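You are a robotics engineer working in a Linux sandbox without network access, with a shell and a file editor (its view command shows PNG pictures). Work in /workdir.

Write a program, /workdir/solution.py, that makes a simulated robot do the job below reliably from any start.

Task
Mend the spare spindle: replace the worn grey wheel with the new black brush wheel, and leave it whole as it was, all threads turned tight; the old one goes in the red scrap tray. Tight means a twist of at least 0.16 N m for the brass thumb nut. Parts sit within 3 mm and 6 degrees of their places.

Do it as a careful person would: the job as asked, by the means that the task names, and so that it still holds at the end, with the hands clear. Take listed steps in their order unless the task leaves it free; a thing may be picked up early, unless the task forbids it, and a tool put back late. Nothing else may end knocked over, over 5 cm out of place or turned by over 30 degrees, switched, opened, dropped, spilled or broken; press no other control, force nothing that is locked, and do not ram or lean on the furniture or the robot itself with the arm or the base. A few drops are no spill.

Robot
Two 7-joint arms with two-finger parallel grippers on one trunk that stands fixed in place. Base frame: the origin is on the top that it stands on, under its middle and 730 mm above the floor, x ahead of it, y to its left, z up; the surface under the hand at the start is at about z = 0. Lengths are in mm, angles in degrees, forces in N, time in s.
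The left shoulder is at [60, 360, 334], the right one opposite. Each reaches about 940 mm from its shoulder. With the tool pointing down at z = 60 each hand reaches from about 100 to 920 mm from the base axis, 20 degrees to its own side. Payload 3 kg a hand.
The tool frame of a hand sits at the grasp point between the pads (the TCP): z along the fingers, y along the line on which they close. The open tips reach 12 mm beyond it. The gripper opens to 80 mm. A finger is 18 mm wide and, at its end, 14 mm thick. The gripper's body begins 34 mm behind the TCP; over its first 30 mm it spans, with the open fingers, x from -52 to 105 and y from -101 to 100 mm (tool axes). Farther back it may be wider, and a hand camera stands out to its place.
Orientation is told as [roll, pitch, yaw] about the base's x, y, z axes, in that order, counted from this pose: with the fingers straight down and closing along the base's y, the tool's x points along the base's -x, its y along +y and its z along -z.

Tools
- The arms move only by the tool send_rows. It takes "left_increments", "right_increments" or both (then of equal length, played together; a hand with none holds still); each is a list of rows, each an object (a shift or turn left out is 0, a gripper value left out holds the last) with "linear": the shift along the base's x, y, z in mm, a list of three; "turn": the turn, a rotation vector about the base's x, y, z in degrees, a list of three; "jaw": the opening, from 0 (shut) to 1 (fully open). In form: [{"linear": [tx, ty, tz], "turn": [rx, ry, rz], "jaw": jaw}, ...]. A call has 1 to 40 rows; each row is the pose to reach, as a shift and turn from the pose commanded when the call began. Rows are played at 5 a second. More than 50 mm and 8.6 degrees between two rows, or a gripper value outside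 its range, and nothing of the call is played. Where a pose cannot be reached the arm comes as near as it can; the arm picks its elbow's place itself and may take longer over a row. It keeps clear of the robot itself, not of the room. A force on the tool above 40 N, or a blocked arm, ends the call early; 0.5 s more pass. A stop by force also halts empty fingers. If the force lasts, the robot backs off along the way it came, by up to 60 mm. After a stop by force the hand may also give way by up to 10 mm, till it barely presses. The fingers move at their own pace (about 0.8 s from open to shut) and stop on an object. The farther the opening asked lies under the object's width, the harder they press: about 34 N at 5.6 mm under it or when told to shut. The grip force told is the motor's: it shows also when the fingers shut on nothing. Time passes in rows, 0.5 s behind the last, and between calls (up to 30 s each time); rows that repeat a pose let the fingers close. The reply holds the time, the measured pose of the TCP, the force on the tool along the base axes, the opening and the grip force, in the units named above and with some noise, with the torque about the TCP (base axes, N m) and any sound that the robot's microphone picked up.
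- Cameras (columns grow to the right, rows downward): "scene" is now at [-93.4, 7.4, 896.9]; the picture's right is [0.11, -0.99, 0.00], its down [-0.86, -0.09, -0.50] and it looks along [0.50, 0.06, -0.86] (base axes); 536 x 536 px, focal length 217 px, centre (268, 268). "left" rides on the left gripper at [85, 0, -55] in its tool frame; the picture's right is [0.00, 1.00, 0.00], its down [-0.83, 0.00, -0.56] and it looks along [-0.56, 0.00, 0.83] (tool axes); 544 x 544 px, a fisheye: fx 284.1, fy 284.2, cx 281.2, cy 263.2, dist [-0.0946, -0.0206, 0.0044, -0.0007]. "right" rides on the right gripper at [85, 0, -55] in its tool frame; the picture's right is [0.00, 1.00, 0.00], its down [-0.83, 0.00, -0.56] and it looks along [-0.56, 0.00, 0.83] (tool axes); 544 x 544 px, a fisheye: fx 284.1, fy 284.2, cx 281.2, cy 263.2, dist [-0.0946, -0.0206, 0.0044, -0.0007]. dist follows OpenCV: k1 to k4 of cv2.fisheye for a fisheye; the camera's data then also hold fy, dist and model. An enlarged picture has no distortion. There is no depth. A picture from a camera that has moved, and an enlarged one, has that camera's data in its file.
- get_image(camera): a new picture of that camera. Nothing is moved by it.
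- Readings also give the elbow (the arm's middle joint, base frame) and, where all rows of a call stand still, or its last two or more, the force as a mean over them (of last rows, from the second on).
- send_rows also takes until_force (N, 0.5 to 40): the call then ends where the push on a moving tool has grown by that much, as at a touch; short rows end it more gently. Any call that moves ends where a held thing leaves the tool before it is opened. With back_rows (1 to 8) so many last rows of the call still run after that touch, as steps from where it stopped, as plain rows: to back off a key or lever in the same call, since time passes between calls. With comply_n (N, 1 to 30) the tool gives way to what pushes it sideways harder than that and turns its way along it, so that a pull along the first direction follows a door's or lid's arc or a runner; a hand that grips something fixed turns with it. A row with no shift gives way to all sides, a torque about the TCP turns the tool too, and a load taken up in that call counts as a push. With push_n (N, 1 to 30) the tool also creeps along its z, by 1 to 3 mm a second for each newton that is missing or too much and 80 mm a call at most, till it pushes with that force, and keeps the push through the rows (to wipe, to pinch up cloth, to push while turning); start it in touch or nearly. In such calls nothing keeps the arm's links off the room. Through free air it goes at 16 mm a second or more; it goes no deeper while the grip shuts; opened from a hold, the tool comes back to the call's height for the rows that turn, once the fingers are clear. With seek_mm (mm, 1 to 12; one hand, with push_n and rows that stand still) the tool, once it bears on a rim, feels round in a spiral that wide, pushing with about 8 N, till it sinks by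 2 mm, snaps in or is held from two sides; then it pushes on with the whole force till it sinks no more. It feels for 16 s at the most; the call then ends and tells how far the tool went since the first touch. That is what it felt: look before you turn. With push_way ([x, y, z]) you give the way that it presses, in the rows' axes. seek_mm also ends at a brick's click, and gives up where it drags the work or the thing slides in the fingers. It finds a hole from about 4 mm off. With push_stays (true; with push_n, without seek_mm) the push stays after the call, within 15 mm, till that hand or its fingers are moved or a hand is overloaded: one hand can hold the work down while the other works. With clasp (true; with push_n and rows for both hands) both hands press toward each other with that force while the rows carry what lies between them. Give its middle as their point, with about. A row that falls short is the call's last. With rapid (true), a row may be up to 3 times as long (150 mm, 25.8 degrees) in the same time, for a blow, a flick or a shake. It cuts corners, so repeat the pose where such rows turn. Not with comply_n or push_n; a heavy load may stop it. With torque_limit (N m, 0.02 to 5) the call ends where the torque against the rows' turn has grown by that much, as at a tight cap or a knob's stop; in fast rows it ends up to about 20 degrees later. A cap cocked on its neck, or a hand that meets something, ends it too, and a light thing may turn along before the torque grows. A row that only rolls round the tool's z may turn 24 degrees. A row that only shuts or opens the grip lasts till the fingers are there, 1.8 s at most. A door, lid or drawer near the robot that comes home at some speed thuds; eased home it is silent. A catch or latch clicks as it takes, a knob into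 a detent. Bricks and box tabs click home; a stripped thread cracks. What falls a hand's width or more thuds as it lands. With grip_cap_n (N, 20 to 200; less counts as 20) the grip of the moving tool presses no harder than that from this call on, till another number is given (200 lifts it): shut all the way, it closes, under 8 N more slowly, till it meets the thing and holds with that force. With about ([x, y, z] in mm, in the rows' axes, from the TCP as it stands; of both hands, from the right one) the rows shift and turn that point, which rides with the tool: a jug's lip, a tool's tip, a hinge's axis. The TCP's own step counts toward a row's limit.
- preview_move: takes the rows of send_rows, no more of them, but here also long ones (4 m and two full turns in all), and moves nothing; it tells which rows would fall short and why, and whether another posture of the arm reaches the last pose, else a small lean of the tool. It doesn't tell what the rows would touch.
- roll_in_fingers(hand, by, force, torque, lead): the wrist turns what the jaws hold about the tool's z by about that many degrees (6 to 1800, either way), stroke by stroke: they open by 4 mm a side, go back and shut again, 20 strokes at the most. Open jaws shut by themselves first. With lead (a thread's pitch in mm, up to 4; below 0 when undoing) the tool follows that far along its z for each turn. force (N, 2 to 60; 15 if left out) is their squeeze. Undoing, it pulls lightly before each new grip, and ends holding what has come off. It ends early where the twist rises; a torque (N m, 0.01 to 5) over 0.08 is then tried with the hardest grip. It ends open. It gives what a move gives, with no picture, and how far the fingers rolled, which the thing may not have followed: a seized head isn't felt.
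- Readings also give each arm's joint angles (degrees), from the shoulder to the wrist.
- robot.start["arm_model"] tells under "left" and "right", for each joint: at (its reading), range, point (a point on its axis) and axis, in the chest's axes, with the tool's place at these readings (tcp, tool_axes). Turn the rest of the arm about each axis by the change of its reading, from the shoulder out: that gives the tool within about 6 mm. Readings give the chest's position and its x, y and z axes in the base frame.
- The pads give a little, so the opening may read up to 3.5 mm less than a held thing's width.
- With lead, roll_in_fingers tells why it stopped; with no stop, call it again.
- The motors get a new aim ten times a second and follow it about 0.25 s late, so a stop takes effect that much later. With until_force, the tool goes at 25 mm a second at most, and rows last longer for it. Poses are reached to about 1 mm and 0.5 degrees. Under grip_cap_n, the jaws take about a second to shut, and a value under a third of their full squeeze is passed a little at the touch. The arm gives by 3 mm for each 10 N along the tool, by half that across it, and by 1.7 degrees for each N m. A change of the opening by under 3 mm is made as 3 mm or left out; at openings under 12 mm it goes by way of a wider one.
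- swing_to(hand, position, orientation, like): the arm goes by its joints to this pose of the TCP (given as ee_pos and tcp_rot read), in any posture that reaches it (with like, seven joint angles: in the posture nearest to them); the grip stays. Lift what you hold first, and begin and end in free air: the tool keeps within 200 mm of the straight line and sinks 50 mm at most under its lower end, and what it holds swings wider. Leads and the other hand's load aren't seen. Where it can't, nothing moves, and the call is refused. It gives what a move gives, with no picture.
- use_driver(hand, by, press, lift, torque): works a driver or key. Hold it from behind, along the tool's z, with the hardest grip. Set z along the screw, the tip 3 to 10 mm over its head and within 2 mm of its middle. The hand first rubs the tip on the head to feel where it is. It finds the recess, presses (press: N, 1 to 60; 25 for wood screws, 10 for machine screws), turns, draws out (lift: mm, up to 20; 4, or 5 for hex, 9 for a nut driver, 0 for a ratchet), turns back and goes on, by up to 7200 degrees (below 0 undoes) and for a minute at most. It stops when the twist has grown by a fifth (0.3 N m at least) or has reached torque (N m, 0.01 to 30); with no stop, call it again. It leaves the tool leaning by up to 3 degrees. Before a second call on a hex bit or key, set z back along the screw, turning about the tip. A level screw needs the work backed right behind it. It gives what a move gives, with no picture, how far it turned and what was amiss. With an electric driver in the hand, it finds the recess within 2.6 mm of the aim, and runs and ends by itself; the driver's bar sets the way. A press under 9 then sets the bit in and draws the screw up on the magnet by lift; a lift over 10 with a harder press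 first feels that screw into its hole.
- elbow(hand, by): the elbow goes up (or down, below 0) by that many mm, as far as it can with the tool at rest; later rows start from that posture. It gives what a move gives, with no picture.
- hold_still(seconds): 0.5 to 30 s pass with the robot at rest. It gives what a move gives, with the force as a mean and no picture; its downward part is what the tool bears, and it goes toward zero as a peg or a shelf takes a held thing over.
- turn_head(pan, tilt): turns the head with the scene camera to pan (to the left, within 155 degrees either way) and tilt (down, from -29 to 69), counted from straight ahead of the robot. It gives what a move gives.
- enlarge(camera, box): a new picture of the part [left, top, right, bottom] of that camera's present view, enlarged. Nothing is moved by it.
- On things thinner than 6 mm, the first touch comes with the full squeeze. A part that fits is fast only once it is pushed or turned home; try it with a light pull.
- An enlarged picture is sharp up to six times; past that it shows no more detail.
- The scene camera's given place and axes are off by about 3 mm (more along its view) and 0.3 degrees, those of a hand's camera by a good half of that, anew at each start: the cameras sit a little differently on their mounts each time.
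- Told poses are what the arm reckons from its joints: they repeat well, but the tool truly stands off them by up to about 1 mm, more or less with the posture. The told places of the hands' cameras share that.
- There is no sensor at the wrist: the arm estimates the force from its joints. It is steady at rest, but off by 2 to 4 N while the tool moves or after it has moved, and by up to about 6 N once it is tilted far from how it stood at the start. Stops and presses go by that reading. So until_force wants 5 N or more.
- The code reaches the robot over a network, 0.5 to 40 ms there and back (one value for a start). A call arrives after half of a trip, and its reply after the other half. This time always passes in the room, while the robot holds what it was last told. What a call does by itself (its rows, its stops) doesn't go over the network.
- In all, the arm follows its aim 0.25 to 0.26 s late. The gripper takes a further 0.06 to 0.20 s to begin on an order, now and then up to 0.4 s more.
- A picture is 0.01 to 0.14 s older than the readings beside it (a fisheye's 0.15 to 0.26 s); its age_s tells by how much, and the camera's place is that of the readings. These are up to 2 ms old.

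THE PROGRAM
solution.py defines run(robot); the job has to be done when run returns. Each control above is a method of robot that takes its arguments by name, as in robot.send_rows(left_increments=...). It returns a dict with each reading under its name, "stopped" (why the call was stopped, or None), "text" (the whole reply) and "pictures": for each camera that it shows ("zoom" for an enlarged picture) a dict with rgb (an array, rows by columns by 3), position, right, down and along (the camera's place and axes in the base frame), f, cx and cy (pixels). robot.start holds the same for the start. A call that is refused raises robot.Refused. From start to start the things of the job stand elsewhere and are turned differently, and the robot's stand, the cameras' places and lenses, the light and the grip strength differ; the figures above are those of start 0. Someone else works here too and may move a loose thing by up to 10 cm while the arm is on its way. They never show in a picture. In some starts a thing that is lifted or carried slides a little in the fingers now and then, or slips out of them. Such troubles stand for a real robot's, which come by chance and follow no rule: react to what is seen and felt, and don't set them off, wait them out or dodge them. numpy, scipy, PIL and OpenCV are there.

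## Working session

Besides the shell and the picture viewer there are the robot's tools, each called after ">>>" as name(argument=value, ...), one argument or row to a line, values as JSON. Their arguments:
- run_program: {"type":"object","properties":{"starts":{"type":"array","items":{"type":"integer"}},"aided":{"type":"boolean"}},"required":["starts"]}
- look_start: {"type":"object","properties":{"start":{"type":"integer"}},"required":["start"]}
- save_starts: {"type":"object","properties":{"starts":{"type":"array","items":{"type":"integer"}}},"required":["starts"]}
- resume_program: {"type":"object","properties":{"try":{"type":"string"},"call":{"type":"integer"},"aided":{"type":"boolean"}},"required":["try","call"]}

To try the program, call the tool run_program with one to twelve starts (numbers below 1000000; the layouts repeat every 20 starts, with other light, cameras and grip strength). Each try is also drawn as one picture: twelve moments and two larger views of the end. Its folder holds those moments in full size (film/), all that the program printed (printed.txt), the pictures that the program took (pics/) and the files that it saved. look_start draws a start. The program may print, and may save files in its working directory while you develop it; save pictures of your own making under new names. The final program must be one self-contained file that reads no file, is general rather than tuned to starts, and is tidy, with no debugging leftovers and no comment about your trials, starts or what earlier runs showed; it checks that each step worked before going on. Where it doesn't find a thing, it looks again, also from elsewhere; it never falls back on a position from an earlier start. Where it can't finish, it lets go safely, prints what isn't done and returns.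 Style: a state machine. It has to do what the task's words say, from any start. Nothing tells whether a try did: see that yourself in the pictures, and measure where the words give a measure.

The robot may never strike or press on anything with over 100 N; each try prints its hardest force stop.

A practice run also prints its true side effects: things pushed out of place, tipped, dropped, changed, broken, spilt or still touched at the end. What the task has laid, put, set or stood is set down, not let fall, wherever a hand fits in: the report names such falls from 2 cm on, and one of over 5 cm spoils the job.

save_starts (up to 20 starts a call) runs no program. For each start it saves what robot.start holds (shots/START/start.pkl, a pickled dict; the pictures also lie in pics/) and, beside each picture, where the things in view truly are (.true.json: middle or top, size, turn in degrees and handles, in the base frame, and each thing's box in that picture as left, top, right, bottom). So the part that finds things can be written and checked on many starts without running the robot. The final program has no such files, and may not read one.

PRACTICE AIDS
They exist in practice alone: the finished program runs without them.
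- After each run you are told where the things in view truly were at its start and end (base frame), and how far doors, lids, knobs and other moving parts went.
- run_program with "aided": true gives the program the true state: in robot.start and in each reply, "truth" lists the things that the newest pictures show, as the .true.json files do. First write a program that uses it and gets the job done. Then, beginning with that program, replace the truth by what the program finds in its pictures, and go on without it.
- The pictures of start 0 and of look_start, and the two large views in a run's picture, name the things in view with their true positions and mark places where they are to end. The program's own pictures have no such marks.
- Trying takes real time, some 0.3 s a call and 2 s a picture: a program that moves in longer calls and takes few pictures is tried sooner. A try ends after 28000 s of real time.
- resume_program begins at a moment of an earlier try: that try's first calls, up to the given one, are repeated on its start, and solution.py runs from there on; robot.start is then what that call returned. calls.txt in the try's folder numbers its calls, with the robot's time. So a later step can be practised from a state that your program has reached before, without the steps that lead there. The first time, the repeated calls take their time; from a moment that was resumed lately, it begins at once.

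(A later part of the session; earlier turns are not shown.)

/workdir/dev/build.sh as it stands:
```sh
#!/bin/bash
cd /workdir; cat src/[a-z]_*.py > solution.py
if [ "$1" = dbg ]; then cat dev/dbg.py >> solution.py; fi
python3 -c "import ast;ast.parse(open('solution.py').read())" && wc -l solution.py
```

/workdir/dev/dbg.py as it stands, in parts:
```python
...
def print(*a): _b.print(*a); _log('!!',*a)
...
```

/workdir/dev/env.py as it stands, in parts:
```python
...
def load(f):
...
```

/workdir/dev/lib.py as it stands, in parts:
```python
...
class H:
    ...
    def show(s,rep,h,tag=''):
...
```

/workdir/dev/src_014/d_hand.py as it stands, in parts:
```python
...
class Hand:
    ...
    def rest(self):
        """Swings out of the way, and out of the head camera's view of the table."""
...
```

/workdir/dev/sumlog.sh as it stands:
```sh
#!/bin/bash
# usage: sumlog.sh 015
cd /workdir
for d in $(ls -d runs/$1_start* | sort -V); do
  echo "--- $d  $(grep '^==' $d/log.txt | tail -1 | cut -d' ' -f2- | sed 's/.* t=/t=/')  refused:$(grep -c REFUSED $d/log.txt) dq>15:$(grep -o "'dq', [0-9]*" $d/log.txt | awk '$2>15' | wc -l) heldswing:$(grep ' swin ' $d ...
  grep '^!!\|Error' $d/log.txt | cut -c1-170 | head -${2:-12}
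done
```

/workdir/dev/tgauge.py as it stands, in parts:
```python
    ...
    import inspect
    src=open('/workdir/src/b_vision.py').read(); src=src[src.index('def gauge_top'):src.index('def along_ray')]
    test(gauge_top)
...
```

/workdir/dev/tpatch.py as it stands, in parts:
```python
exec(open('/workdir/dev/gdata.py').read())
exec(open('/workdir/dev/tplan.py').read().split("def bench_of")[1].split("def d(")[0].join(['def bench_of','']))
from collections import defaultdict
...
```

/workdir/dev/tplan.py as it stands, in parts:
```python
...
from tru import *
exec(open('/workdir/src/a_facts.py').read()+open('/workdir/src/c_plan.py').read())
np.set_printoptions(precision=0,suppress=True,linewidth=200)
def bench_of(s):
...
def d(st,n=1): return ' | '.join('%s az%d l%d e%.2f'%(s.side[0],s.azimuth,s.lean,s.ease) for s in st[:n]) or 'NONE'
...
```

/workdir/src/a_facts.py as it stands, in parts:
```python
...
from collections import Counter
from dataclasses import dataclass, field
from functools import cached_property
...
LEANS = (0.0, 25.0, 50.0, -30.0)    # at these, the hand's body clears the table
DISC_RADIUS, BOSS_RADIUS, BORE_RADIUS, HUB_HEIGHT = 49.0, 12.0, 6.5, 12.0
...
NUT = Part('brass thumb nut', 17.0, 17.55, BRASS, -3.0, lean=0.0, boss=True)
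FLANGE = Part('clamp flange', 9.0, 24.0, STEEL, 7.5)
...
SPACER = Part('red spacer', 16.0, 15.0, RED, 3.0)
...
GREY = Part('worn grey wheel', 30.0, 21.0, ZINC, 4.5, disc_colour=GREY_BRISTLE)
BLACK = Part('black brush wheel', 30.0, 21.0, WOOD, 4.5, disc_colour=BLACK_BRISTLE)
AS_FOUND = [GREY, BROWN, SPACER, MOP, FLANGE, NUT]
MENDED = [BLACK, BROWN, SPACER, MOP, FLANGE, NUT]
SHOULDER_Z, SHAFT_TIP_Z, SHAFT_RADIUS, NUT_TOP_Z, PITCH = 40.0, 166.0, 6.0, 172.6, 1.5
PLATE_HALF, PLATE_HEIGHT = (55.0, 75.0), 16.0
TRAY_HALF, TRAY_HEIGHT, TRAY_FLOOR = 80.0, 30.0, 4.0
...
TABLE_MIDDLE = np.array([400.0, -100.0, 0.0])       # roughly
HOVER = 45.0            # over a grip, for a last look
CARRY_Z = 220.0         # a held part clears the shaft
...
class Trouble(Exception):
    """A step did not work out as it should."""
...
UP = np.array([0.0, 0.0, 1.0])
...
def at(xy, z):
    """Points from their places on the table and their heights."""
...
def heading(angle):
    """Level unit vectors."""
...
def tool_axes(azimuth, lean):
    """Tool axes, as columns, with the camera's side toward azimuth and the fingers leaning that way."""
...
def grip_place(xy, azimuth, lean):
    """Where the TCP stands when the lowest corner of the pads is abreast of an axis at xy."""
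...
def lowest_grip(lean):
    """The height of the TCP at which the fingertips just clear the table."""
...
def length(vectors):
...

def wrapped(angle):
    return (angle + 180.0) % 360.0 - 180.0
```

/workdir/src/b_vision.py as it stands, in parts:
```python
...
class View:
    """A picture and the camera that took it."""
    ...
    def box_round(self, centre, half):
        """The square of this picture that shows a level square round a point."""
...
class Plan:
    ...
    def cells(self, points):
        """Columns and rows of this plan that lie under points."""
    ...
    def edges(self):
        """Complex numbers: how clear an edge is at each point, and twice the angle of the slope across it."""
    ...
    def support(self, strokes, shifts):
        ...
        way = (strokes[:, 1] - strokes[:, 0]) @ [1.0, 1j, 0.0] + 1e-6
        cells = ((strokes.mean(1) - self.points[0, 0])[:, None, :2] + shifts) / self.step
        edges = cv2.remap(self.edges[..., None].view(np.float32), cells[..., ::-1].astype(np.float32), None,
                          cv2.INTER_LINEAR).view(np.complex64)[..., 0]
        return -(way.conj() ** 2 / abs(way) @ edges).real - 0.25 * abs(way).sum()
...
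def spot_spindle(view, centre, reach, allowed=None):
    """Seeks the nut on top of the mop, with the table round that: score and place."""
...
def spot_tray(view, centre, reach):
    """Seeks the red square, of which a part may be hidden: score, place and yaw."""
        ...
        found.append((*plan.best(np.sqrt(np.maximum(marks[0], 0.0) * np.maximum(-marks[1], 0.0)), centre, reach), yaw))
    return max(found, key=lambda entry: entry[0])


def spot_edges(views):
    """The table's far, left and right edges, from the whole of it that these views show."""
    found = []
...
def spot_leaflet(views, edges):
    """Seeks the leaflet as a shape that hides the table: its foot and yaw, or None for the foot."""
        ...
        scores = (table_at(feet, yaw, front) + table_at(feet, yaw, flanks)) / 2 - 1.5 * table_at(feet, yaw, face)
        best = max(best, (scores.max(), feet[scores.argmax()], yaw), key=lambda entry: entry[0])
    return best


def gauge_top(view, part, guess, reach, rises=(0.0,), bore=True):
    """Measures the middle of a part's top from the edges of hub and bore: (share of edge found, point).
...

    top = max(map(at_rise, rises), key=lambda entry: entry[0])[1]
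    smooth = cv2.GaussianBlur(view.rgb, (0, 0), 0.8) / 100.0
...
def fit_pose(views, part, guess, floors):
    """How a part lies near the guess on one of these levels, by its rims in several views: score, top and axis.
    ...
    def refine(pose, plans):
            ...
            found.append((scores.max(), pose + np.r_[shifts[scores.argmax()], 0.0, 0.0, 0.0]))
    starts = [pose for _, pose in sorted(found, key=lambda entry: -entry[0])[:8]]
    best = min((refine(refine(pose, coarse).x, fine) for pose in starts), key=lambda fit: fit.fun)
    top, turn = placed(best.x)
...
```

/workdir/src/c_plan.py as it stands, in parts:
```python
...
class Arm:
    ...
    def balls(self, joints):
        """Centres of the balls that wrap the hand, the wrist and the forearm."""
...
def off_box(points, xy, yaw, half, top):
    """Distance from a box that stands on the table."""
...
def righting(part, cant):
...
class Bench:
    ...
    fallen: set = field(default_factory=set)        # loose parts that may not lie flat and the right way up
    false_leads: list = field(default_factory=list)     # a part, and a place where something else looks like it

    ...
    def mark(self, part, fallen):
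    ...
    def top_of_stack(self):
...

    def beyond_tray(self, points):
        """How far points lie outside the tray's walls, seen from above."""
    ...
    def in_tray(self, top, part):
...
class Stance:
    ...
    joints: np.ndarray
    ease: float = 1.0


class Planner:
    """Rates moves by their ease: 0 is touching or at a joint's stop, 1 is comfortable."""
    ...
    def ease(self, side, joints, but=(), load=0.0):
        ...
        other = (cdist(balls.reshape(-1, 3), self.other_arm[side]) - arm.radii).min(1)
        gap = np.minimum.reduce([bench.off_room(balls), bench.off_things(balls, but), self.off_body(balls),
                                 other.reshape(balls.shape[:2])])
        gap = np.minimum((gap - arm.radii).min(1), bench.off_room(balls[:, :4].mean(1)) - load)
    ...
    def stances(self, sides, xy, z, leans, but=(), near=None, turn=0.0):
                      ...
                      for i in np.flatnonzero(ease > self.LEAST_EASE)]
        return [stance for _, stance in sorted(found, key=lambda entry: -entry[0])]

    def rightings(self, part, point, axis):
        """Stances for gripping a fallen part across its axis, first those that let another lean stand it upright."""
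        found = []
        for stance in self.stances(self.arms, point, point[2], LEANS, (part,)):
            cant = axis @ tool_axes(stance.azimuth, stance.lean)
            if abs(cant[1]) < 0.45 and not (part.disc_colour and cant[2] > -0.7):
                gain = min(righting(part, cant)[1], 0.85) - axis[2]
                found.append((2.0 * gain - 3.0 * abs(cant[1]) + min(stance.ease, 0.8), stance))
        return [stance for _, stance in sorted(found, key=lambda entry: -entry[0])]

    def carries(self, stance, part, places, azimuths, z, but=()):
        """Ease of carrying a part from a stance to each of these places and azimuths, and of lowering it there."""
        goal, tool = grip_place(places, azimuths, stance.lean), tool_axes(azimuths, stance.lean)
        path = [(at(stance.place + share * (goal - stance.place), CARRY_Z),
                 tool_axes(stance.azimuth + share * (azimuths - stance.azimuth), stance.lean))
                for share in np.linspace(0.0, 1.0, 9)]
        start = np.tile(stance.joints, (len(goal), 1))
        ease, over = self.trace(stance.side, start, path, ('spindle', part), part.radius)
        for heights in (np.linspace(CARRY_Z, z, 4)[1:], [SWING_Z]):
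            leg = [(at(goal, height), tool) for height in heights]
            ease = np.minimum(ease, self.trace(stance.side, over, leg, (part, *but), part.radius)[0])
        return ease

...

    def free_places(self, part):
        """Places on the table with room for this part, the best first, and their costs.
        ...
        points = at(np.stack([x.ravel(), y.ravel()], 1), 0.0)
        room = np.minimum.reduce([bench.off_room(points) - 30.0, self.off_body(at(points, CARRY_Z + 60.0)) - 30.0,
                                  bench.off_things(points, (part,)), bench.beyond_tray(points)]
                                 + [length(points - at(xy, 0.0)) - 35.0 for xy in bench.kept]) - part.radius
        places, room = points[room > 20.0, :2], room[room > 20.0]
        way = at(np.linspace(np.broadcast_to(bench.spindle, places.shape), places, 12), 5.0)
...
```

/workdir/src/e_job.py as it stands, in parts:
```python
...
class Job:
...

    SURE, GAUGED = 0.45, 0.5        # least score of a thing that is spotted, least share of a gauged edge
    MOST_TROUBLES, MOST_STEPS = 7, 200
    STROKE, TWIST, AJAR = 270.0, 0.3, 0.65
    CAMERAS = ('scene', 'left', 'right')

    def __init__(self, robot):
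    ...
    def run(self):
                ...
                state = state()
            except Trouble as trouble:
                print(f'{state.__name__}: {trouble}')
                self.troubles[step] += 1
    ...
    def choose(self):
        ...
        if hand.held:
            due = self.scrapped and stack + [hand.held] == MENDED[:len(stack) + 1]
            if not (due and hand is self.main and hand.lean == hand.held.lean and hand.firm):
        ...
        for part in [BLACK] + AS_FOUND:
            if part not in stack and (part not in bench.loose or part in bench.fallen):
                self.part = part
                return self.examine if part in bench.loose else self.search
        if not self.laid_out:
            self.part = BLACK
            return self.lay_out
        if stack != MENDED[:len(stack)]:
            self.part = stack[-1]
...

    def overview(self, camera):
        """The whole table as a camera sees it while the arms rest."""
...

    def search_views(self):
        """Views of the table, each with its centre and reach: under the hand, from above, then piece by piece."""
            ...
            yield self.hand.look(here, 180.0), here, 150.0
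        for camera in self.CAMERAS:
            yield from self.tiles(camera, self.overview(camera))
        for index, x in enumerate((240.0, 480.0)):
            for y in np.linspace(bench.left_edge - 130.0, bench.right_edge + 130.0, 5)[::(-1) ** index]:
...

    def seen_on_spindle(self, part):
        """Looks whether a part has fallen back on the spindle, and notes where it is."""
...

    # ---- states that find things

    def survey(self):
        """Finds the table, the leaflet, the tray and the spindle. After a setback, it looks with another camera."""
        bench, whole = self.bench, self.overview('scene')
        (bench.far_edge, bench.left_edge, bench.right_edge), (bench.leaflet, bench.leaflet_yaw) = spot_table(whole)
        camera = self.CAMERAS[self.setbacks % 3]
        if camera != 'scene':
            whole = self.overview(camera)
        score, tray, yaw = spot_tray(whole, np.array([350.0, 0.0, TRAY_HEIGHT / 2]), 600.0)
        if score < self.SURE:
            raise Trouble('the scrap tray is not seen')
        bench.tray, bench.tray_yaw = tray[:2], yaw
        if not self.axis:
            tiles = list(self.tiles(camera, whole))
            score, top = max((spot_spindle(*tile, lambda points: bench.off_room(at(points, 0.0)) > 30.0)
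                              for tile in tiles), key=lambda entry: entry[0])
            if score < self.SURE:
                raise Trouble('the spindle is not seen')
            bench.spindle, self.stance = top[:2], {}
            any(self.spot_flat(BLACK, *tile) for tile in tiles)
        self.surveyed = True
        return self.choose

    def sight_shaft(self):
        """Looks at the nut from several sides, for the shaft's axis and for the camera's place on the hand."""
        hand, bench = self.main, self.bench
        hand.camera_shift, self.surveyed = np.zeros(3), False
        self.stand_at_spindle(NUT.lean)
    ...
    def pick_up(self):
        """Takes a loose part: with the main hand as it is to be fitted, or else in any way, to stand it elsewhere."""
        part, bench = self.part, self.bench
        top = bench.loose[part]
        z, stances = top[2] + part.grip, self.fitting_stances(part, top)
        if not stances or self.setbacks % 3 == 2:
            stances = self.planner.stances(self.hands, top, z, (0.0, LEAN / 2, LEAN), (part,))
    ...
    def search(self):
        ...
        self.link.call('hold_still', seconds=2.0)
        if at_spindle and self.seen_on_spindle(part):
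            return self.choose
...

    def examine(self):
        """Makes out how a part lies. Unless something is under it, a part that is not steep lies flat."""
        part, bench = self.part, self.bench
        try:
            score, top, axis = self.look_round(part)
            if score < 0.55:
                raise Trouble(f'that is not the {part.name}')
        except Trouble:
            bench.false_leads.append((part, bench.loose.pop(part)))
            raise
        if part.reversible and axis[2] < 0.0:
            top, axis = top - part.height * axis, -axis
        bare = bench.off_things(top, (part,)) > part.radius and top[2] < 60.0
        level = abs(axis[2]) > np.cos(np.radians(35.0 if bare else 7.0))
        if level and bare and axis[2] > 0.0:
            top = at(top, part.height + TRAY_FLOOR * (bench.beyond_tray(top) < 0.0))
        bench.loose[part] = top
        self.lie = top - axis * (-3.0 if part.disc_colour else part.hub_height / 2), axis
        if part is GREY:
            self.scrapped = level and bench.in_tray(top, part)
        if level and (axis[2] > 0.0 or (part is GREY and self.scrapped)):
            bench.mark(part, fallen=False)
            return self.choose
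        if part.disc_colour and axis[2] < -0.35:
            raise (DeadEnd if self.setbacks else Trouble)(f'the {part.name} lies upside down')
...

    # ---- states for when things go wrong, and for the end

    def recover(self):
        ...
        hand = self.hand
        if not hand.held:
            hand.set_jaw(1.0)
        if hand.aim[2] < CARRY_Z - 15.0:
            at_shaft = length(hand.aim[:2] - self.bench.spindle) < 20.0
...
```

```bash
cd /workdir; dev/sumlog.sh 020 9; grep -n -A14 '== search clamp' runs/020_start4*/log.txt | grep -v ' send \| swin ' | cut -c1-190 | head -40
```

```text
--- runs/020_start41  t=310 call 244  refused:0 dq>15:0 heldswing:0 40N:0 leant:0
!! park: forced slip brass thumb nut r 38
!! TRUTH brass thumb nut [347.0, 55.0, 13.0] tilt 29 [-6.0, 33.0] hand [326.7  52.8 220.4]
!! fit_pose #111 brass thumb nut 1.18 [346.6  56.   14.7] tilt 28 bearing -4 true ([347.0, 55.0, 13.0], 29)
!! fetch: no stance reaches the place
!! TRUTH brass thumb nut [347.0, 55.0, 13.0] tilt 29 [-6.0, 33.0] hand [313.7 -66.8 220.1]
!! fit_pose #130 brass thumb nut 1.18 [346.3  56.2  14. ] tilt 28 bearing -2 true ([347.0, 55.0, 13.0], 29)
!! fetch: no stance reaches the place
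!! TRUTH brass thumb nut [347.0, 55.0, 13.0] tilt 29 [-6.0, 33.0] hand [355.6 134.7 220. ]
!! fit_pose #149 brass thumb nut 1.20 [346.   56.1  14. ] tilt 29 bearing -1 true ([347.0, 55.0, 13.0], 29)
--- runs/020_start43  t=386 call 306  refused:0 dq>15:0 heldswing:3 40N:0 leant:0
!! park: forced slip brass thumb nut r 108
!! TRUTH brass thumb nut [306.0, -25.0, 9.0] tilt 180 [0.0, 17.0] hand [289.3 -12.  219.8]
!! fit_pose #102 brass thumb nut 1.65 [307.1 -25.4   8.3] tilt 180 bearing -156 true ([306.0, -25.0, 9.0], 180)
!! fit_pose #144 brass thumb nut 1.03 [397.   11.2  18.3] tilt 90 bearing 140 true ([396.0, 11.0, 18.0], 90)
!! fit_pose #186 brass thumb nut 1.31 [406.2  -7.9   8.8] tilt 2 bearing -58 true ([405.0, -8.0, 9.0], 0)
!! lift_off: the clamp flange slipped out
!! TRUTH clamp flange [285.0, -145.0, 151.0] tilt 0 [146.0, 155.0] hand [ 288.1 -145.4  220.2]
!! fit_pose #222 clamp flange 0.78 [ 285.6 -144.8  150.7] tilt 4 bearing -34 true ([285.0, -145.0, 151.0], 0)
!! take_off: the fingers missed the calico mop
--- runs/020_start44  t=0 call 0  refused:0 dq>15:0 heldswing:0 40N:0 leant:0
--- runs/020_start45  t=543 call 435  refused:0 dq>15:1 heldswing:6 40N:0 leant:0
!! park: forced slip brass thumb nut r 127
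!! TRUTH brass thumb nut [323.0, 75.0, 9.0] tilt 0 [0.0, 17.0] hand [356.   95.2 220.1]
!! fit_pose #102 brass thumb nut 1.15 [321.9  74.4   7.9] tilt 3 bearing 122 true ([323.0, 75.0, 9.0], 0)
!! park: forced edge clamp flange
!! TRUTH clamp flange [350.0, 100.0, 24.0] tilt 90 [-9.0, 57.0] hand [357.4 106.4 220.5]
!! fit_pose #150 clamp flange 0.64 [349.  101.   24.7] tilt 90 bearing -171 true ([350.0, 100.0, 24.0], 90)
!! fit_pose #194 clamp flange 0.96 [535.9 186.3   4.4] tilt 2 bearing 82 true ([536.0, 188.0, 5.0], 0)
!! park: forced slip calico mop r 116
!! TRUTH calico mop [277.0, 93.0, 27.0] tilt 15 [-6.0, 60.0] hand [319.  115.1 219.9]
--- runs/020_start46  t=268 call 223  refused:0 dq>15:0 heldswing:1 40N:0 leant:0
!! park: forced slip brass thumb nut r 118
!! TRUTH brass thumb nut [314.0, -142.0, 9.0] tilt 0 [0.0, 17.0] hand [ 353.8 -116.6  220.2]
!! fit_pose #103 brass thumb nut 1.27 [ 313.8 -142.3    8.9] tilt 1 bearing 69 true ([314.0, -142.0, 9.0], 0)
!! park: forced slip clamp flange r 49
!! TRUTH clamp flange [235.0, -194.0, 151.0] tilt 0 [146.0, 155.0] hand [ 298.  -151.4  220.1]
!! fit_pose #139 clamp flange 0.84 [ 234.5 -194.9  152.2] tilt 1 bearing 75 true ([235.0, -194.0, 151.0], 0)
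!! take_off: the fingers missed the calico mop
!! TRUTH calico mop [235.0, -195.0, 131.0] tilt 0 [116.0, 146.0] hand [ 237.2 -194.7  219.5]
!! take_off: the fingers missed the calico mop
--- runs/020_start48  t=313 call 229  refused:0 dq>15:1 heldswing:2 40N:0 leant:0
!! park: forced slip brass thumb nut r 61
!! TRUTH brass thumb nut [325.0, -89.0, 10.0] tilt 6 [-1.0, 21.0] hand [294.9  16.9 220.1]
!! fit_pose #107 brass thumb nut 1.32 [325.6 -88.    8. ] tilt 1 bearing 70 true ([325.0, -88.0, 9.0], 0)
!! park: forced edge clamp flange
!! TRUTH clamp flange [353.0, 86.0, 24.0] tilt 90 [0.0, 48.0] hand [361.5  91.2 219.9]
!! fit_pose #150 clamp flange 0.73 [354.   85.5  24.2] tilt 90 bearing 30 true ([353.0, 86.0, 24.0], 90)
!! fit_pose #193 clamp flange 1.16 [531.7 265.2   5.4] tilt 0 bearing -146 true ([531.0, 265.0, 5.0], 0)
!! park: forced slip calico mop r 88
!! TRUTH calico mop [230.0, 94.0, 15.0] tilt 180 [0.0, 30.0] hand [272.1  62.1 219.9]
runs/020_start43/log.txt:162:== search clamp flange t=278 call 199
runs/020_start43/log.txt-166-    spot_part #207 clamp flange 0.56 [ 285.4 -145.2  155. ] err [ 0.4 -0.2  0. ] tilt 0 0.1s
runs/020_start43/log.txt-167-    spot_part #207 clamp flange 0.67 [ 286.1 -146.6  173. ] err [ 1.1 -1.6 18. ] tilt 0 0.1s
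runs/020_start43/log.txt-168-    spot_part #207 clamp flange 0.50 [ 285.4 -144.5  143. ] err [  0.4   0.5 -12. ] tilt 0 0.1s
runs/020_start43/log.txt-169-== examine clamp flange t=284 call 207
runs/020_start43/log.txt-175-!! fit_pose #222 clamp flange 0.78 [ 285.6 -144.8  150.7] tilt 4 bearing -34 true ([285.0, -145.0, 151.0], 0)
runs/020_start43/log.txt-176-== take_off calico mop t=295 call 222
--
runs/020_start45/log.txt:108:== search clamp flange t=172 call 125
runs/020_start45/log.txt-109-    spot_part #128 clamp flange 0.29 [342.2  95.9   9. ] err [ -7.8  -4.1 -48. ] tilt 90 0.1s
runs/020_start45/log.txt-110-    spot_part #128 clamp flange 0.38 [352.6  99.8  25. ] err [  2.6  -0.2 -32. ] tilt 90 0.1s
runs/020_start45/log.txt-111-    spot_patch #128 clamp flange 0.40 [327.3 105.1  12. ] err [-22.7   5.1 -45. ] tilt 90 0.3s
runs/020_start45/log.txt-114-    spot_part #135 clamp flange 0.51 [360.  101.8   9. ] err [ 10.    1.8 -48. ] tilt 90 0.5s
runs/020_start45/log.txt-115-    spot_part #135 clamp flange 0.51 [351.2  99.8  25. ] err [  1.2  -0.2 -32. ] tilt 90 0.4s
runs/020_start45/log.txt-116-== examine clamp flange t=184 call 135
runs/020_start45/log.txt-119-    spot_patch #140 clamp flange 0.90 [354.   95.8  12. ] err [  4.   -4.2 -45. ] tilt 90 0.2s
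runs/020_start45/log.txt-122-!! fit_pose #150 clamp flange 0.64 [349.  101.   24.7] tilt 90 bearing -171 true ([350.0, 100.0, 24.0], 90)
--
runs/020_start46/log.txt:101:== search clamp flange t=160 call 116
runs/020_start46/log.txt-105-    spot_part #124 clamp flange 0.57 [ 234.8 -194.4  155. ] err [-0.2 -0.4  0. ] tilt 0 0.1s
runs/020_start46/log.txt-106-    spot_part #124 clamp flange 0.63 [ 234.1 -195.8  173. ] err [-0.9 -1.8 18. ] tilt 0 0.1s
runs/020_start46/log.txt-107-    spot_part #124 clamp flange 0.52 [ 234.8 -194.4  143. ] err [ -0.2  -0.4 -12. ] tilt 0 0.1s
runs/020_start46/log.txt-108-== examine clamp flange t=167 call 124
runs/020_start46/log.txt-114-!! fit_pose #139 clamp flange 0.84 [ 234.5 -194.9  152.2] tilt 1 bearing 75 true ([235.0, -194.0, 151.0], 0)
runs/020_start46/log.txt-115-== take_off calico mop t=178 call 139
--
runs/020_start48/log.txt:113:== search clamp flange t=184 call 130
runs/020_start48/log.txt-114-    spot_part #133 clamp flange 0.45 [348.1  81.7   9. ] err [ -4.9  -4.3 -39. ] tilt 90 0.1s
runs/020_start48/log.txt-115-    spot_part #133 clamp flange 0.52 [355.7  86.5  25. ] err [  2.7   0.5 -23. ] tilt 90 0.1s
runs/020_start48/log.txt-116-== examine clamp flange t=187 call 133
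runs/020_start48/log.txt-120-    spot_patch #140 clamp flange 0.91 [355.7  93.7  12. ] err [  2.7   7.7 -36. ] tilt 90 0.2s
runs/020_start48/log.txt-123-!! fit_pose #150 clamp flange 0.73 [354.   85.5  24.2] tilt 90 bearing 30 true ([353.0, 86.0, 24.0], 90)
runs/020_start48/log.txt-124-== fetch clamp flange t=206 call 150
```

```bash
cd /workdir; python3 - <<'E'
def sub(p,old,new):
    s=open(p).read(); assert s.count(old)==1,(p,old,s.count(old)); open(p,'w').write(s.replace(old,new))
def between(p,a,b,new):
    s=open(p).read(); i=s.index(a); j=s.index(b,i); open(p,'w').write(s[:i]+new+s[j:])
J='src/e_job.py'; P='src/c_plan.py'; V='src/b_vision.py'; H='src/d_hand.py'
sub(V,'''def spot_edges(views):
    """The table's far, left and right edges, from the whole of it that these views show."""''','''def spot_edges(views):
    """The table's far, left and right edges, as most of these views show them."""''')
sub(V,"    return best\n\n\ndef gauge_top","    return best[1:]\n\n\ndef gauge_top")
sub(V,"cells = ((strokes.mean(1) - self.points[0, 0])[:, None, :2] + shifts) / self.step\n        edges = cv2.remap(self.edges[..., None].view(np.float32), cells[..., ::-1].astype(np.float32), None,\n                          cv2.INTER_LINEAR).view(np.complex64)[..., 0]",
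 "cells = self.cells(strokes.mean(1)[:, None] + at(shifts, 0.0))\n        edges = cv2.remap(self.edges[..., None].view(np.float32), cells, None, cv2.INTER_LINEAR) @ [1.0, 1j]")
# ---- survey
sub(J,"    CAMERAS = ('scene', 'left', 'right')\n","")
between(J,"    def overview(self, camera):","    def search_views(self):",'''    def overviews(self):
        """The whole table as each camera sees it while the arms rest."""
        self.rest_arms()
        self.link.call('turn_head', pan=0.0, tilt=66.0)
        self.link.call('hold_still', seconds=0.5)
        return {camera: View(self.link.picture(camera)) for camera in ('scene', 'right', 'left')}

    def tiles(self, overviews):
        """Enlarged pieces of the overviews, each with its centre and reach."""
        for (camera, whole), y in itertools.product(overviews.items(), (-130.0, 260.0, -480.0)):
            centre = np.array([330.0, y, 0.0])
            yield View(self.link.picture(camera, whole.box_round(centre, 300.0))), centre, 400.0

''')
sub(J,'''        for camera in self.CAMERAS:
            yield from self.tiles(camera, self.overview(camera))
''','''        yield from self.tiles(self.overviews())
''')
between(J,"    def survey(self):","    def sight_shaft(self):",'''    def survey(self):
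        """Finds the table, the leaflet, the tray, the spindle and the new wheel, with all three cameras."""
        bench, overviews = self.bench, self.overviews()
        views = list(overviews.values())
        bench.far_edge, bench.left_edge, bench.right_edge = edges = spot_edges(views)
        if edges[0] < 400.0 or edges[1] - edges[2] < 600.0:
            raise Trouble('the table is not seen')
        bench.leaflet, bench.leaflet_yaw = spot_leaflet(views, edges)
        score, tray, yaw = best_of(spot_tray(view, at(TABLE_MIDDLE, TRAY_HEIGHT / 2), 700.0) for view in views)
        if score < self.SURE:
            raise Trouble('the scrap tray is not seen')
        bench.tray, bench.tray_yaw = tray[:2], yaw
        if not self.axis:
            tiles = list(self.tiles(overviews))
            score, top = best_of(spot_spindle(*tile, lambda points: bench.off_room(at(points, 0.0)) > 30.0)
                                 for tile in tiles)
            if score < self.SURE:
                raise Trouble('the spindle is not seen')
            bench.spindle, self.stance = top[:2], {}
            for tile in tiles:
                if self.spot_flat(BLACK, *tile):
                    break
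        self.surveyed = True
        return self.choose

''')
sub('src/a_facts.py',"def wrapped(angle):",'''def best_of(entries):
    """Of entries that begin with a score, the one with the highest."""
    return max(entries, key=lambda entry: entry[0])


def ranked(entries):
    """The things of (score, thing) pairs, from the highest score down."""
    return [thing for _, thing in sorted(entries, key=lambda entry: -entry[0])]


def wrapped(angle):''')
sub(V,"return max(found, key=lambda entry: entry[0])","return best_of(found)")
sub(V,"best = max(best, (scores.max(), feet[scores.argmax()], yaw), key=lambda entry: entry[0])","best = best_of([best, (scores.max(), feet[scores.argmax()], yaw)])")
sub(V,"top = max(map(at_rise, rises), key=lambda entry: entry[0])[1]","_, top = best_of(map(at_rise, rises))")
sub(V,'''    starts = [pose for _, pose in sorted(found, key=lambda entry: -entry[0])[:8]]
    best = min((refine(refine(pose, coarse).x, fine) for pose in starts), key=lambda fit: fit.fun)''','''    best = min((refine(refine(pose, coarse).x, fine) for pose in ranked(found)[:8]), key=lambda fit: fit.fun)''')
s=open(P).read(); s=s.replace("[stance for _, stance in sorted(found, key=lambda entry: -entry[0])]","ranked(found)"); open(P,'w').write(s)
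sub(J,"            except Trouble as trouble:\n                print(f'{state.__name__}","            except (Trouble, ValueError, cv2.error) as trouble:\n                print(f'{state.__name__}")
# ---- parts on the spindle
sub(P,"    def beyond_tray(self, points):",'''    def perches(self):
        """The levels at which a part may come to rest on the spindle."""
        return {self.top_of_stack(), self.top_of_stack() - HUB_HEIGHT, SHAFT_TIP_Z - 2.0}

    def on_spindle(self, point):
        return length(point[:2] - self.spindle) < DISC_RADIUS + 8.0 and point[2] > SHOULDER_Z

    def beyond_tray(self, points):''')
between(J,"    def seen_on_spindle(self, part):","    # ---- states that find things",'''    def spot_on_spindle(self, part):
        """Notes where a part lies, if a look at the spindle shows it there."""
        self.stand_at_spindle(part.lean)
        seat = at(self.axis[part.lean], self.bench.top_of_stack())
        return self.spot_flat(part, self.hand.look(seat, 90.0), seat, 55.0, self.bench.perches(), ('spindle',))

    def look_round(self, part):
        """Looks closely at a loose part from three sides: how well it fits what is seen, its top, and its axis."""
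        bench, point = self.bench, self.bench.loose[part]
        if not self.stand_to_see(point, part):
            raise Trouble(f'no hand gets a view of the {part.name}')
        if bench.on_spindle(point):
            floors = bench.perches()
        else:
            shot = self.hand.look(point, part.radius + 130.0), point, 110.0
            if self.spot_anyhow(part, *shot) or self.spot_flat(part, *shot):
                point = bench.loose[part]
            point, floors = at(point, part.radius / 2), (0.0, PLATE_HEIGHT)
        views = [self.hand.look(point, part.radius + 40.0)]
        for _ in range(2):
            eyes = [view.position for view in views]
            self.carry_to(self.planner.lookouts(self.hand.stance, part, point, eyes), CARRY_Z)
            views.append(self.hand.look(point, part.radius + 40.0))
        return fit_pose(views, part, point, floors)

''')
s=open(J).read(); s=s.replace("self.seen_on_spindle(part)","self.spot_on_spindle(part)"); open(J,'w').write(s)
between(J,"        bare = bench.off_things(top, (part,))","    # ---- states for when things go wrong",'''        bare = bench.off_things(at(top, 0.0), (part,)) > part.radius - 4.0
        if abs(axis[2]) > np.cos(np.radians(35.0 if bare else 10.0)):
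            if axis[2] > 0.0 and length(top[:2] - bench.spindle) < 5.0 and (
                    top[2] < bench.top_of_stack() + part.height + 7.0 or part is NUT):
                del bench.loose[part]
                bench.stack.append(part)
                bench.mark(part, fallen=False)
                return self.choose
            if part is GREY:
                self.scrapped = bench.in_tray(at(top, min(top[2], part.height + TRAY_HEIGHT)), part)
            if bare and (axis[2] > 0.0 or (part is GREY and self.scrapped)):
                bench.loose[part] = at(top, part.height + TRAY_FLOOR * (bench.beyond_tray(top) < 0.0))
                bench.mark(part, fallen=False)
                return self.choose
        bench.loose[part] = top
        self.lie = top - axis * (-3.0 if part.disc_colour else part.hub_height / 2), axis
        if part.disc_colour and axis[2] < -0.35:
            raise (DeadEnd if self.setbacks else Trouble)(f'the {part.name} lies upside down')
        return self.fetch

    def fetch(self):
        """Takes a part that does not lie flat and free, so as to set it down the better.

        Where the hand has no room for that, the spindle has to be cleared first.
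        """
        part, (point, axis), bench = self.part, self.lie, self.bench
        stances = self.planner.rightings(part, point, axis)
        if bench.stack and not stances:
            bench.hemmed_in.add(part)
            return self.choose
        stance = self.stand(stances, point[:2], point[2])
        hand, point = self.hand, point + stance.shift
        hand.way_out = stance.place
        hand.travel(hand.place_for(point, min(point[2] + HOVER + part.radius, CARRY_Z)), jaw=stance.jaw)
        self.grasp(point, axis)
        hand.rise()
        return self.choose

''')
sub(J,'''            if part is GREY:
                self.scrapped = bench.in_tray(at(top, min(top[2], part.height + TRAY_HEIGHT)), part)
''','''            if part is GREY:
                self.scrapped = bench.in_tray(top, part)
''')
sub(J,'''            if part not in stack and (part not in bench.loose or part in bench.fallen):
                self.part = part
                return self.examine if part in bench.loose else self.search
        if not self.laid_out:
            self.part = BLACK
            return self.lay_out
        if stack != MENDED[:len(stack)]:''','''            unsure = part not in bench.loose or part in bench.fallen
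            if unsure and part not in stack and not (stack and part in bench.hemmed_in):
                self.part = part
                return self.examine if part in bench.loose else self.search
        if not self.laid_out and BLACK not in bench.hemmed_in:
            self.part = BLACK
            return self.lay_out
        if stack != MENDED[:len(stack)] or bench.hemmed_in:''')
sub(J,"due = self.scrapped and stack + [hand.held] == MENDED[:len(stack) + 1]","due = self.scrapped and not bench.hemmed_in and stack + [hand.held] == MENDED[:len(stack) + 1]")
sub(J,'''        part, bench = self.part, self.bench
        try:
            score, top, axis''','''        part, bench = self.part, self.bench
        bench.hemmed_in.discard(part)
        try:
            score, top, axis''')
sub(P,"    false_leads: list","    hemmed_in: set = field(default_factory=set)     # fallen parts that the stack keeps the hands from\n    false_leads: list")
sub(P,"    ease: float = 1.0\n","    ease: float = 1.0\n    jaw: float = 1.0        # where room is scarce: the opening, and the way from the part to the grip\n    shift: np.ndarray = 0.0\n")
sub(P,'''        gap = np.minimum.reduce([bench.off_room(balls), bench.off_things(balls, but), self.off_body(balls),
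                                 other.reshape(balls.shape[:2])])''','''        things = bench.off_things(balls, but)
        if 'fingers' in but:
            things[:, :4] = np.inf
        gap = np.minimum.reduce([bench.off_room(balls), things, self.off_body(balls), other.reshape(balls.shape[:2])])''')
between(P,"    def rightings(self, part, point, axis):","    def carries(",'''    def rightings(self, part, point, axis):
        """Stances for gripping a fallen part, first those that let another lean stand it upright."""
        finger = np.array(list(itertools.product((-9.0, 0.0, 9.0), (0.0, 14.0), (12.0, 0.0, -15.0, -30.0))))
        found = []
        for stance in self.stances(self.arms, point, point[2], LEANS, (part, 'fingers')):
            tool = tool_axes(stance.azimuth, stance.lean)
            cant = axis @ tool
            if part.disc_colour and (abs(cant[1]) > 0.45 or cant[2] > -0.7):
                continue
            span = part.hub * np.sqrt(1.0 - cant[1] ** 2) + (part.height - part.hub_height / 2) * abs(cant[1]) + 5.0
            fingers = np.vstack([(finger + [0.0, span, 0.0]) * [1.0, way, 1.0] for way in (-1.0, 1.0)]) @ tool.T
            shifts = np.array([[0.0], [-5.0], [5.0]]) * heading(stance.azimuth)
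            grips = at(grip_place(point + shifts, stance.azimuth, stance.lean), max(point[2], lowest_grip(stance.lean)))
            swept = grips[:, None, None] + fingers + np.linspace(0.0, 150.0, 11)[:, None, None] * UP
            room = np.minimum(self.bench.off_things(swept, (part,)).min((1, 2)), 5.0) - length(shifts) / 3.0
            if room.max() > -1.0:
                gain = min(righting(part, cant)[1], 0.85) - axis[2]
                found.append((2.0 * gain - 3.0 * min(abs(cant[1]), 0.6) + min(stance.ease, 0.8) + room.max() / 4.0,
                              replace(stance, jaw=min(1.0, span / 40.0), shift=shifts[room.argmax()])))
        return ranked(found)

''')
sub('src/a_facts.py',"from dataclasses import dataclass, field","from dataclasses import dataclass, field, replace")
sub(J,'''        if not hand.held:
            hand.set_jaw(1.0)
        if hand.aim[2]''','''        if not hand.held:
            hand.set_jaw(min(1.0, (hand.width + 16.0) / 80.0))
        if hand.aim[2]''')
E
dev/build.sh dbg; cat dev/tplan.py | head -30
```

```text
1872 solution.py
import sys,pickle,time,types; sys.path.insert(0,'/workdir/dev')
from tru import *
exec(open('/workdir/src/a_facts.py').read()+open('/workdir/src/c_plan.py').read())
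np.set_printoptions(precision=0,suppress=True,linewidth=200)
def bench_of(s):
    T=layout(s); b=Bench(); b.spindle=np.array(T['brass thumb nut']['centre'][:2]); b.tray=np.array(T['spindle scrap']['top'][:2])
    L=T['leaflet']; b.leaflet_yaw=L['yaw']+90; b.leaflet=np.array(L['centre'][:2])-96.5*heading(b.leaflet_yaw)[:2]
    b.far_edge=b.spindle[0]+455; b.left_edge=b.spindle[1]+625; b.right_edge=b.spindle[1]-620
    b.loose[BLACK]=at(T['black brush wheel']['centre'],30); return b
def d(st,n=1): return ' | '.join('%s az%d l%d e%.2f'%(s.side[0],s.azimuth,s.lean,s.ease) for s in st[:n]) or 'NONE'
if __name__=='__main__':
  for s in map(int,sys.argv[1:]) if sys.argv[1:] else range(20):
    st=pickle.load(open(f'/workdir/shots/{s}/start.pkl','rb')); b=bench_of(s); P=Planner(st,b); t=time.time()
    if s==0: print(P.arms['left'].forward(Arm.REST[None])[:2],P.other_arm['left'][[0,4,13,14,18]])
    e0=[P.swings(k,np.array([st[k+'_joint angles']]),Arm.REST,0)[0] for k in('left','right')]
    n=P.stances(['left'],b.spindle,170,[0],('spindle',),turn=270)
    w=P.stances(['left'],b.spindle,74,[LEAN],('spindle',))
    k=P.stances(['left'],b.loose[BLACK],34,[LEAN],(BLACK,),w[0].joints); k2=P.stances(['left','right'],b.loose[BLACK],34,[LEAN,25,0],(BLACK,))
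    R=lambda a,c,side='left':len(P.route(side,a,c) or [])
    r=[R(Arm.REST,n[0].joints),R(n[0].joints,w[0].joints),R(w[0].joints,Arm.REST)]+([R(w[0].joints,k[0].joints),R(k[0].joints,Arm.REST)] if k else ['-'])+[R(Arm.REST,k2[0].joints,k2[0].side)]
    print(s,'start %.1f %.1f'%tuple(e0),'nut',d(n),' tilt',d(w),' black',d(k),' any',d(k2),'routes',r,'%.1fs'%(time.time()-t))
    out=[]
    for p in AS_FOUND[:0:-1]:
        b.stack.pop(); o=P.parkings(n[0] if p is NUT else w[0],p); b.loose[p]=at(o[0][0],p.height); out.append('%s%s'%(o[0][0],len(o)))
    b.stack=[]
    k=P.stances(['left'],b.loose[BLACK],34,[LEAN],(BLACK,),w[0].joints)
    az=w[0].azimuth+np.arange(-180.,181,15); e=P.carries(w[0],GREY,np.tile(b.tray,(len(az),1)),az,38,('tray',))
    print('      ',*out,'black then',d(k),'tray %.2f'%e.max())
```

```bash
cd /workdir; cat > dev/ed.py <<'E'
def sub(p,old,new):
    s=open(p).read(); assert s.count(old)==1,(p,old,s.count(old)); open(p,'w').write(s.replace(old,new))
def between(p,a,b,new):
    s=open(p).read(); i=s.index(a); j=s.index(b,i); open(p,'w').write(s[:i]+new+s[j:])
F='/workdir/src/a_facts.py'; J='/workdir/src/e_job.py'; P='/workdir/src/c_plan.py'; V='/workdir/src/b_vision.py'; H='/workdir/src/d_hand.py'
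E
python3 - <<'E'
exec(open('dev/ed.py').read())
between(J,"    def examine(self):","    def fetch(self):",'''    def examine(self):
        """Makes out how a part lies, and whether it can stay there."""
        part, bench = self.part, self.bench
        bench.hemmed_in.discard(part)
        try:
            top, axis = bench.settled(part, *self.look_round(part))
        except Trouble:
            bench.false_leads.append((part, bench.loose.pop(part)))
            raise
        bench.loose[part], upright = top, axis[2] > 0.985
        if part is GREY:
            self.scrapped = abs(axis[2]) > 0.9 and bench.in_tray(top, part)
        if upright and bench.on_shaft(top, part):
            del bench.loose[part]
            bench.stack.append(part)
        elif not (part is GREY and self.scrapped or upright and self.planner.room(part, at(top, 0.0)) > 5.0):
            if part.disc_colour and axis[2] < -0.35:
                raise (DeadEnd if self.setbacks else Trouble)(f'the {part.name} lies upside down')
            self.lie = top - axis * (-3.0 if part.disc_colour else part.hub_height / 2), axis
            return self.fetch
        bench.mark(part, fallen=False)
        return self.choose

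''')
sub(J,'''"""Looks closely at a loose part from three sides: how well it fits what is seen, its top, and its axis."""''','''"""Looks closely at a loose part from three sides, for its top and its axis."""''')
sub(J,'''        return fit_pose(views, part, point, floors)
''','''        score, top, axis = fit_pose(views, part, point, floors)
        if score < self.FITTED:
            raise Trouble(f'that is not the {part.name}')
        return top, axis
''')
sub(J,"    SURE, GAUGED = 0.45, 0.5        # least score of a thing that is spotted, least share of a gauged edge","    SURE, GAUGED, FITTED = 0.45, 0.5, 0.55      # least scores of a thing spotted, a top gauged and a pose fitted")
sub(P,"    def beyond_tray(self, points):",'''    def on_shaft(self, top, part):
        """Whether an upright part with its top there sits where it belongs, or the nut on the shaft's tip."""
        return length(top[:2] - self.spindle) < 5.0 and (part is NUT or top[2] < self.top_of_stack() + part.height + 7.0)

    def settled(self, part, top, axis):
        """A part's top and axis, corrected: unless something is under it, a part that is not steep lies flat."""
        middle = top - axis * part.height / 2
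        if part.reversible and axis[2] < 0.0:
            axis = -axis
        if abs(axis[2]) > 0.82 and self.off_things(at(middle, 0.0), (part,)) > part.radius - 4.0:
            middle, axis = at(middle, part.height / 2 + TRAY_FLOOR * (self.beyond_tray(middle) < 0.0)), UP * np.sign(axis[2])
        return middle + axis * part.height / 2, axis

    def beyond_tray(self, points):''')
sub(P,'''        room = np.minimum.reduce([bench.off_room(points) - 30.0, self.off_body(at(points, CARRY_Z + 60.0)) - 30.0,
                                  bench.off_things(points, (part,)), bench.beyond_tray(points)]
                                 + [length(points - at(xy, 0.0)) - 35.0 for xy in bench.kept]) - part.radius
''','''        room = self.room(part, points)
''')
sub(P,"    def free_places(self, part):",'''    def room(self, part, points):
        """How much room to spare a part has at these points of the table, with the hand that comes for it."""
        bench = self.bench
        gaps = [bench.off_room(points) - 30.0, self.off_body(at(points, CARRY_Z + 60.0)) - 30.0,
                bench.off_things(points, (part,)), bench.beyond_tray(points),
                length(points - at(bench.spindle, 0.0)) - 95.0]
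        gaps += [length(points - at(xy, 0.0)) - 35.0 for xy in bench.kept if part is not BLACK]
        return np.minimum.reduce(gaps) - part.radius

    def free_places(self, part):''')
s=open('dev/x_slip.py').read().replace("self.overview('scene')","self.overviews()"); open('dev/x_slip.py','w').write(s)
E
cat > dev/tfetch.py <<'E'
exec(open('/workdir/dev/tplan.py').read().split("if __name__")[0])
rng=np.random.default_rng(1)
for s in (1,3,5,10,17):
    st=pickle.load(open(f'/workdir/shots/{s}/start.pkl','rb')); b=bench_of(s); P=Planner(st,b)
    for part in (NUT,FLANGE,SPACER):
        out=[]
        for k in range(8):
            a=rng.uniform(0,360); r=rng.uniform(65,120); xy=b.spindle+r*heading(a)[:2]
            g=off_box(at(xy,0.),b.spindle,0.,PLATE_HALF,16.)
            if g<0: mid=at(xy,16+part.height/2); ax=UP*(-1 if part is NUT else 1)
            elif g<part.radius: mid=at(xy,13.); ax=UP*.87+.5*heading(a)
            else: mid=at(xy,part.radius); ax=heading(rng.uniform(0,360))
            b.loose[part]=mid; res=[]
            for stack in (AS_FOUND[:AS_FOUND.index(part)],[]):
                b.stack=list(stack); t=time.time(); o=P.rightings(part,mid,ax); res.append(len(o))
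                if o: break
            out.append('%d@%d:%s'%(r,a,'/'.join(map(str,res)))); del b.loose[part]
        print(s,part.name[-6:],*out,'%.1fs'%(time.time()-t))
E
python3 dev/tfetch.py
```

```text
1 mb nut 117@184:4 82@341:0/31 87@297:45 66@197:0/0 94@271:9 81@283:0/0 72@163:0/12 76@145:0/4 0.7s
1 flange 106@94:83 118@174:5 94@260:6 73@99:0/0 93@349:0/26 107@224:5 115@220:21 90@190:5 0.6s
1 spacer 111@230:10 111@93:101 106@183:7 102@295:74 109@68:113 112@29:25 90@315:7 65@98:0/0 0.7s
3 mb nut 104@232:0/20 80@300:12 100@77:67 73@346:0/55 114@173:72 66@212:0/0 115@242:0/38 101@318:91 0.7s
3 flange 76@276:0/0 68@299:0/0 74@297:0/13 82@135:2 74@248:0/0 65@142:0/0 88@94:12 99@38:93 0.7s
3 spacer 104@136:11 112@155:179 83@291:0/0 75@195:0/18 79@87:0/0 79@26:50 72@251:0/0 88@135:3 0.6s
5 mb nut 90@239:5 111@211:0/27 89@131:0/17 71@132:0/0 80@73:0/0 82@113:0/0 118@207:0/27 106@284:0/12 0.5s
5 flange 102@330:0/0 91@27:0/27 92@47:45 81@282:0/0 93@276:0/0 118@53:153 111@106:110 75@264:0/0 0.4s
5 spacer 77@141:0/2 86@302:0/4 99@350:0/3 81@187:0/18 76@338:0/8 84@272:0/0 85@230:5 92@137:0/17 0.4s
10 mb nut 92@6:13 106@102:85 114@75:152 119@109:183 98@305:8 99@290:46 66@273:0/0 85@160:0/73 1.7s
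10 flange 77@45:0/53 86@202:4 112@217:4 80@216:0/7 78@281:0/0 117@27:156 94@278:16 66@220:0/0 1.6s
10 spacer 102@67:91 117@57:259 72@183:0/15 72@99:0/0 74@16:0/49 89@193:10 108@343:12 116@304:75 0.6s
17 mb nut 84@42:8 97@33:13 80@95:0/9 105@35:43 66@218:0/0 102@154:0/106 66@138:0/0 76@29:0/28 0.5s
17 flange 90@149:0/74 82@318:10 110@7:51 117@33:145 72@121:0/9 83@139:0/61 88@314:0/77 115@29:127 0.5s
17 spacer 71@42:0/0 70@167:0/3 98@227:0/0 109@11:61 101@329:63 66@58:0/0 118@23:136 84@340:0/138 1.4s
```

```bash
cd /workdir; python3 - <<'E'
exec(open('dev/ed.py').read())
between(P,"    def rightings(self, part, point, axis):","    def carries(",'''    def finger_room(self, part, point, stance):
        """How far the fingers, opened as the stance says, stay from other things on their way down to these points."""
        finger = itertools.product((-9.0, 0.0, 9.0), 40.0 * stance.jaw + np.array([0.0, 14.0]), (12.0, 0.0, -15.0, -30.0))
        fingers = np.array([(x, way * y, z) for x, y, z in finger for way in (-1, 1)])
        swept = fingers @ tool_axes(stance.azimuth, stance.lean).T + np.linspace(0.0, 150.0, 11)[:, None, None] * UP
        grips = at(grip_place(point, stance.azimuth, stance.lean), np.maximum(point[:, 2], lowest_grip(stance.lean)))
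        return self.bench.off_things(grips[:, None, None] + swept, (part,)).min((1, 2))

    def rightings(self, part, point, axis):
        """Stances for gripping a fallen part, first those that let another lean stand it upright."""
        found = []
        for stance in self.stances(self.arms, point, point[2] + 5.0, LEANS, (part, 'fingers')):
            cant = axis @ tool_axes(stance.azimuth, stance.lean)
            askew = abs(cant[1])
            if part.disc_colour and (askew > 0.45 or cant[2] > -0.7):
                continue
            span = part.hub * np.sqrt(1.0 - askew ** 2) + (part.height - part.hub_height / 2) * askew
            stance.jaw = min(1.0, (span + 5.0) / 40.0)
            shifts = np.array([ahead * heading(stance.azimuth) + up * UP for ahead in (0, -5, 5) for up in (0, 5, 10)])
            room = self.finger_room(part, point + shifts, stance)
            merit = np.where(room > -1.0, np.minimum(room, 4.0) / 4.0 - length(shifts) / 15.0, -np.inf)
            stance.shift = shifts[merit.argmax()]
            gain = min(righting(part, cant)[1], 0.85) - axis[2]
            found.append((2.0 * gain - 3.0 * min(askew, 0.6) + min(stance.ease, 0.8) + merit.max(), stance))
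        return ranked(entry for entry in found if entry[0] > -np.inf)

''')
sub(F,"from dataclasses import dataclass, field, replace","from dataclasses import dataclass, field")
E
python3 dev/tfetch.py
```

```text
1 mb nut 117@184:5 82@341:0/69 87@297:86 66@197:0/0 94@271:29 81@283:7 72@163:0/20 76@145:0/19 0.6s
1 flange 106@94:90 118@174:5 94@260:11 73@99:0/185 93@349:0/39 107@224:9 115@220:21 90@190:5 0.5s
1 spacer 111@230:35 111@93:124 106@183:11 102@295:177 109@68:162 112@29:26 90@315:43 65@98:17 0.5s
3 mb nut 104@232:0/40 80@300:36 100@77:107 73@346:0/114 114@173:71 66@212:0/13 115@242:0/103 101@318:102 0.7s
3 flange 76@276:0/6 68@299:0/196 74@297:0/569 82@135:4 74@248:0/147 65@142:0/121 88@94:44 99@38:133 0.8s
3 spacer 104@136:56 112@155:196 83@291:28 75@195:9 79@87:24 79@26:102 72@251:6 88@135:9 0.5s
5 mb nut 90@239:8 111@211:0/36 89@131:4 71@132:0/76 80@73:3 82@113:6 118@207:0/27 106@284:3 0.5s
5 flange 102@330:0/0 91@27:54 92@47:62 81@282:0/0 93@276:0/0 118@53:158 111@106:125 75@264:0/37 0.5s
5 spacer 77@141:0/3 86@302:10 99@350:0/3 81@187:0/18 76@338:0/9 84@272:0/0 85@230:19 92@137:1 0.4s
10 mb nut 92@6:22 106@102:124 114@75:200 119@109:172 98@305:11 99@290:85 66@273:0/225 85@160:13 1.4s
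10 flange 77@45:0/322 86@202:4 112@217:4 80@216:0/21 78@281:7 117@27:160 94@278:36 66@220:0/116 1.3s
10 spacer 102@67:185 117@57:285 72@183:0/27 72@99:69 74@16:13 89@193:20 108@343:24 116@304:103 0.6s
17 mb nut 84@42:29 97@33:38 80@95:37 105@35:72 66@218:0/0 102@154:11 66@138:0/286 76@29:0/54 0.9s
17 flange 90@149:3 82@318:12 110@7:56 117@33:162 72@121:0/437 83@139:4 88@314:11 115@29:135 0.7s
17 spacer 71@42:55 70@167:0/3 98@227:0/0 109@11:99 101@329:150 66@58:47 118@23:152 84@340:59 1.5s
```

```bash
cd /workdir; dev/build.sh dbg
```

```text
1890 solution.py
```

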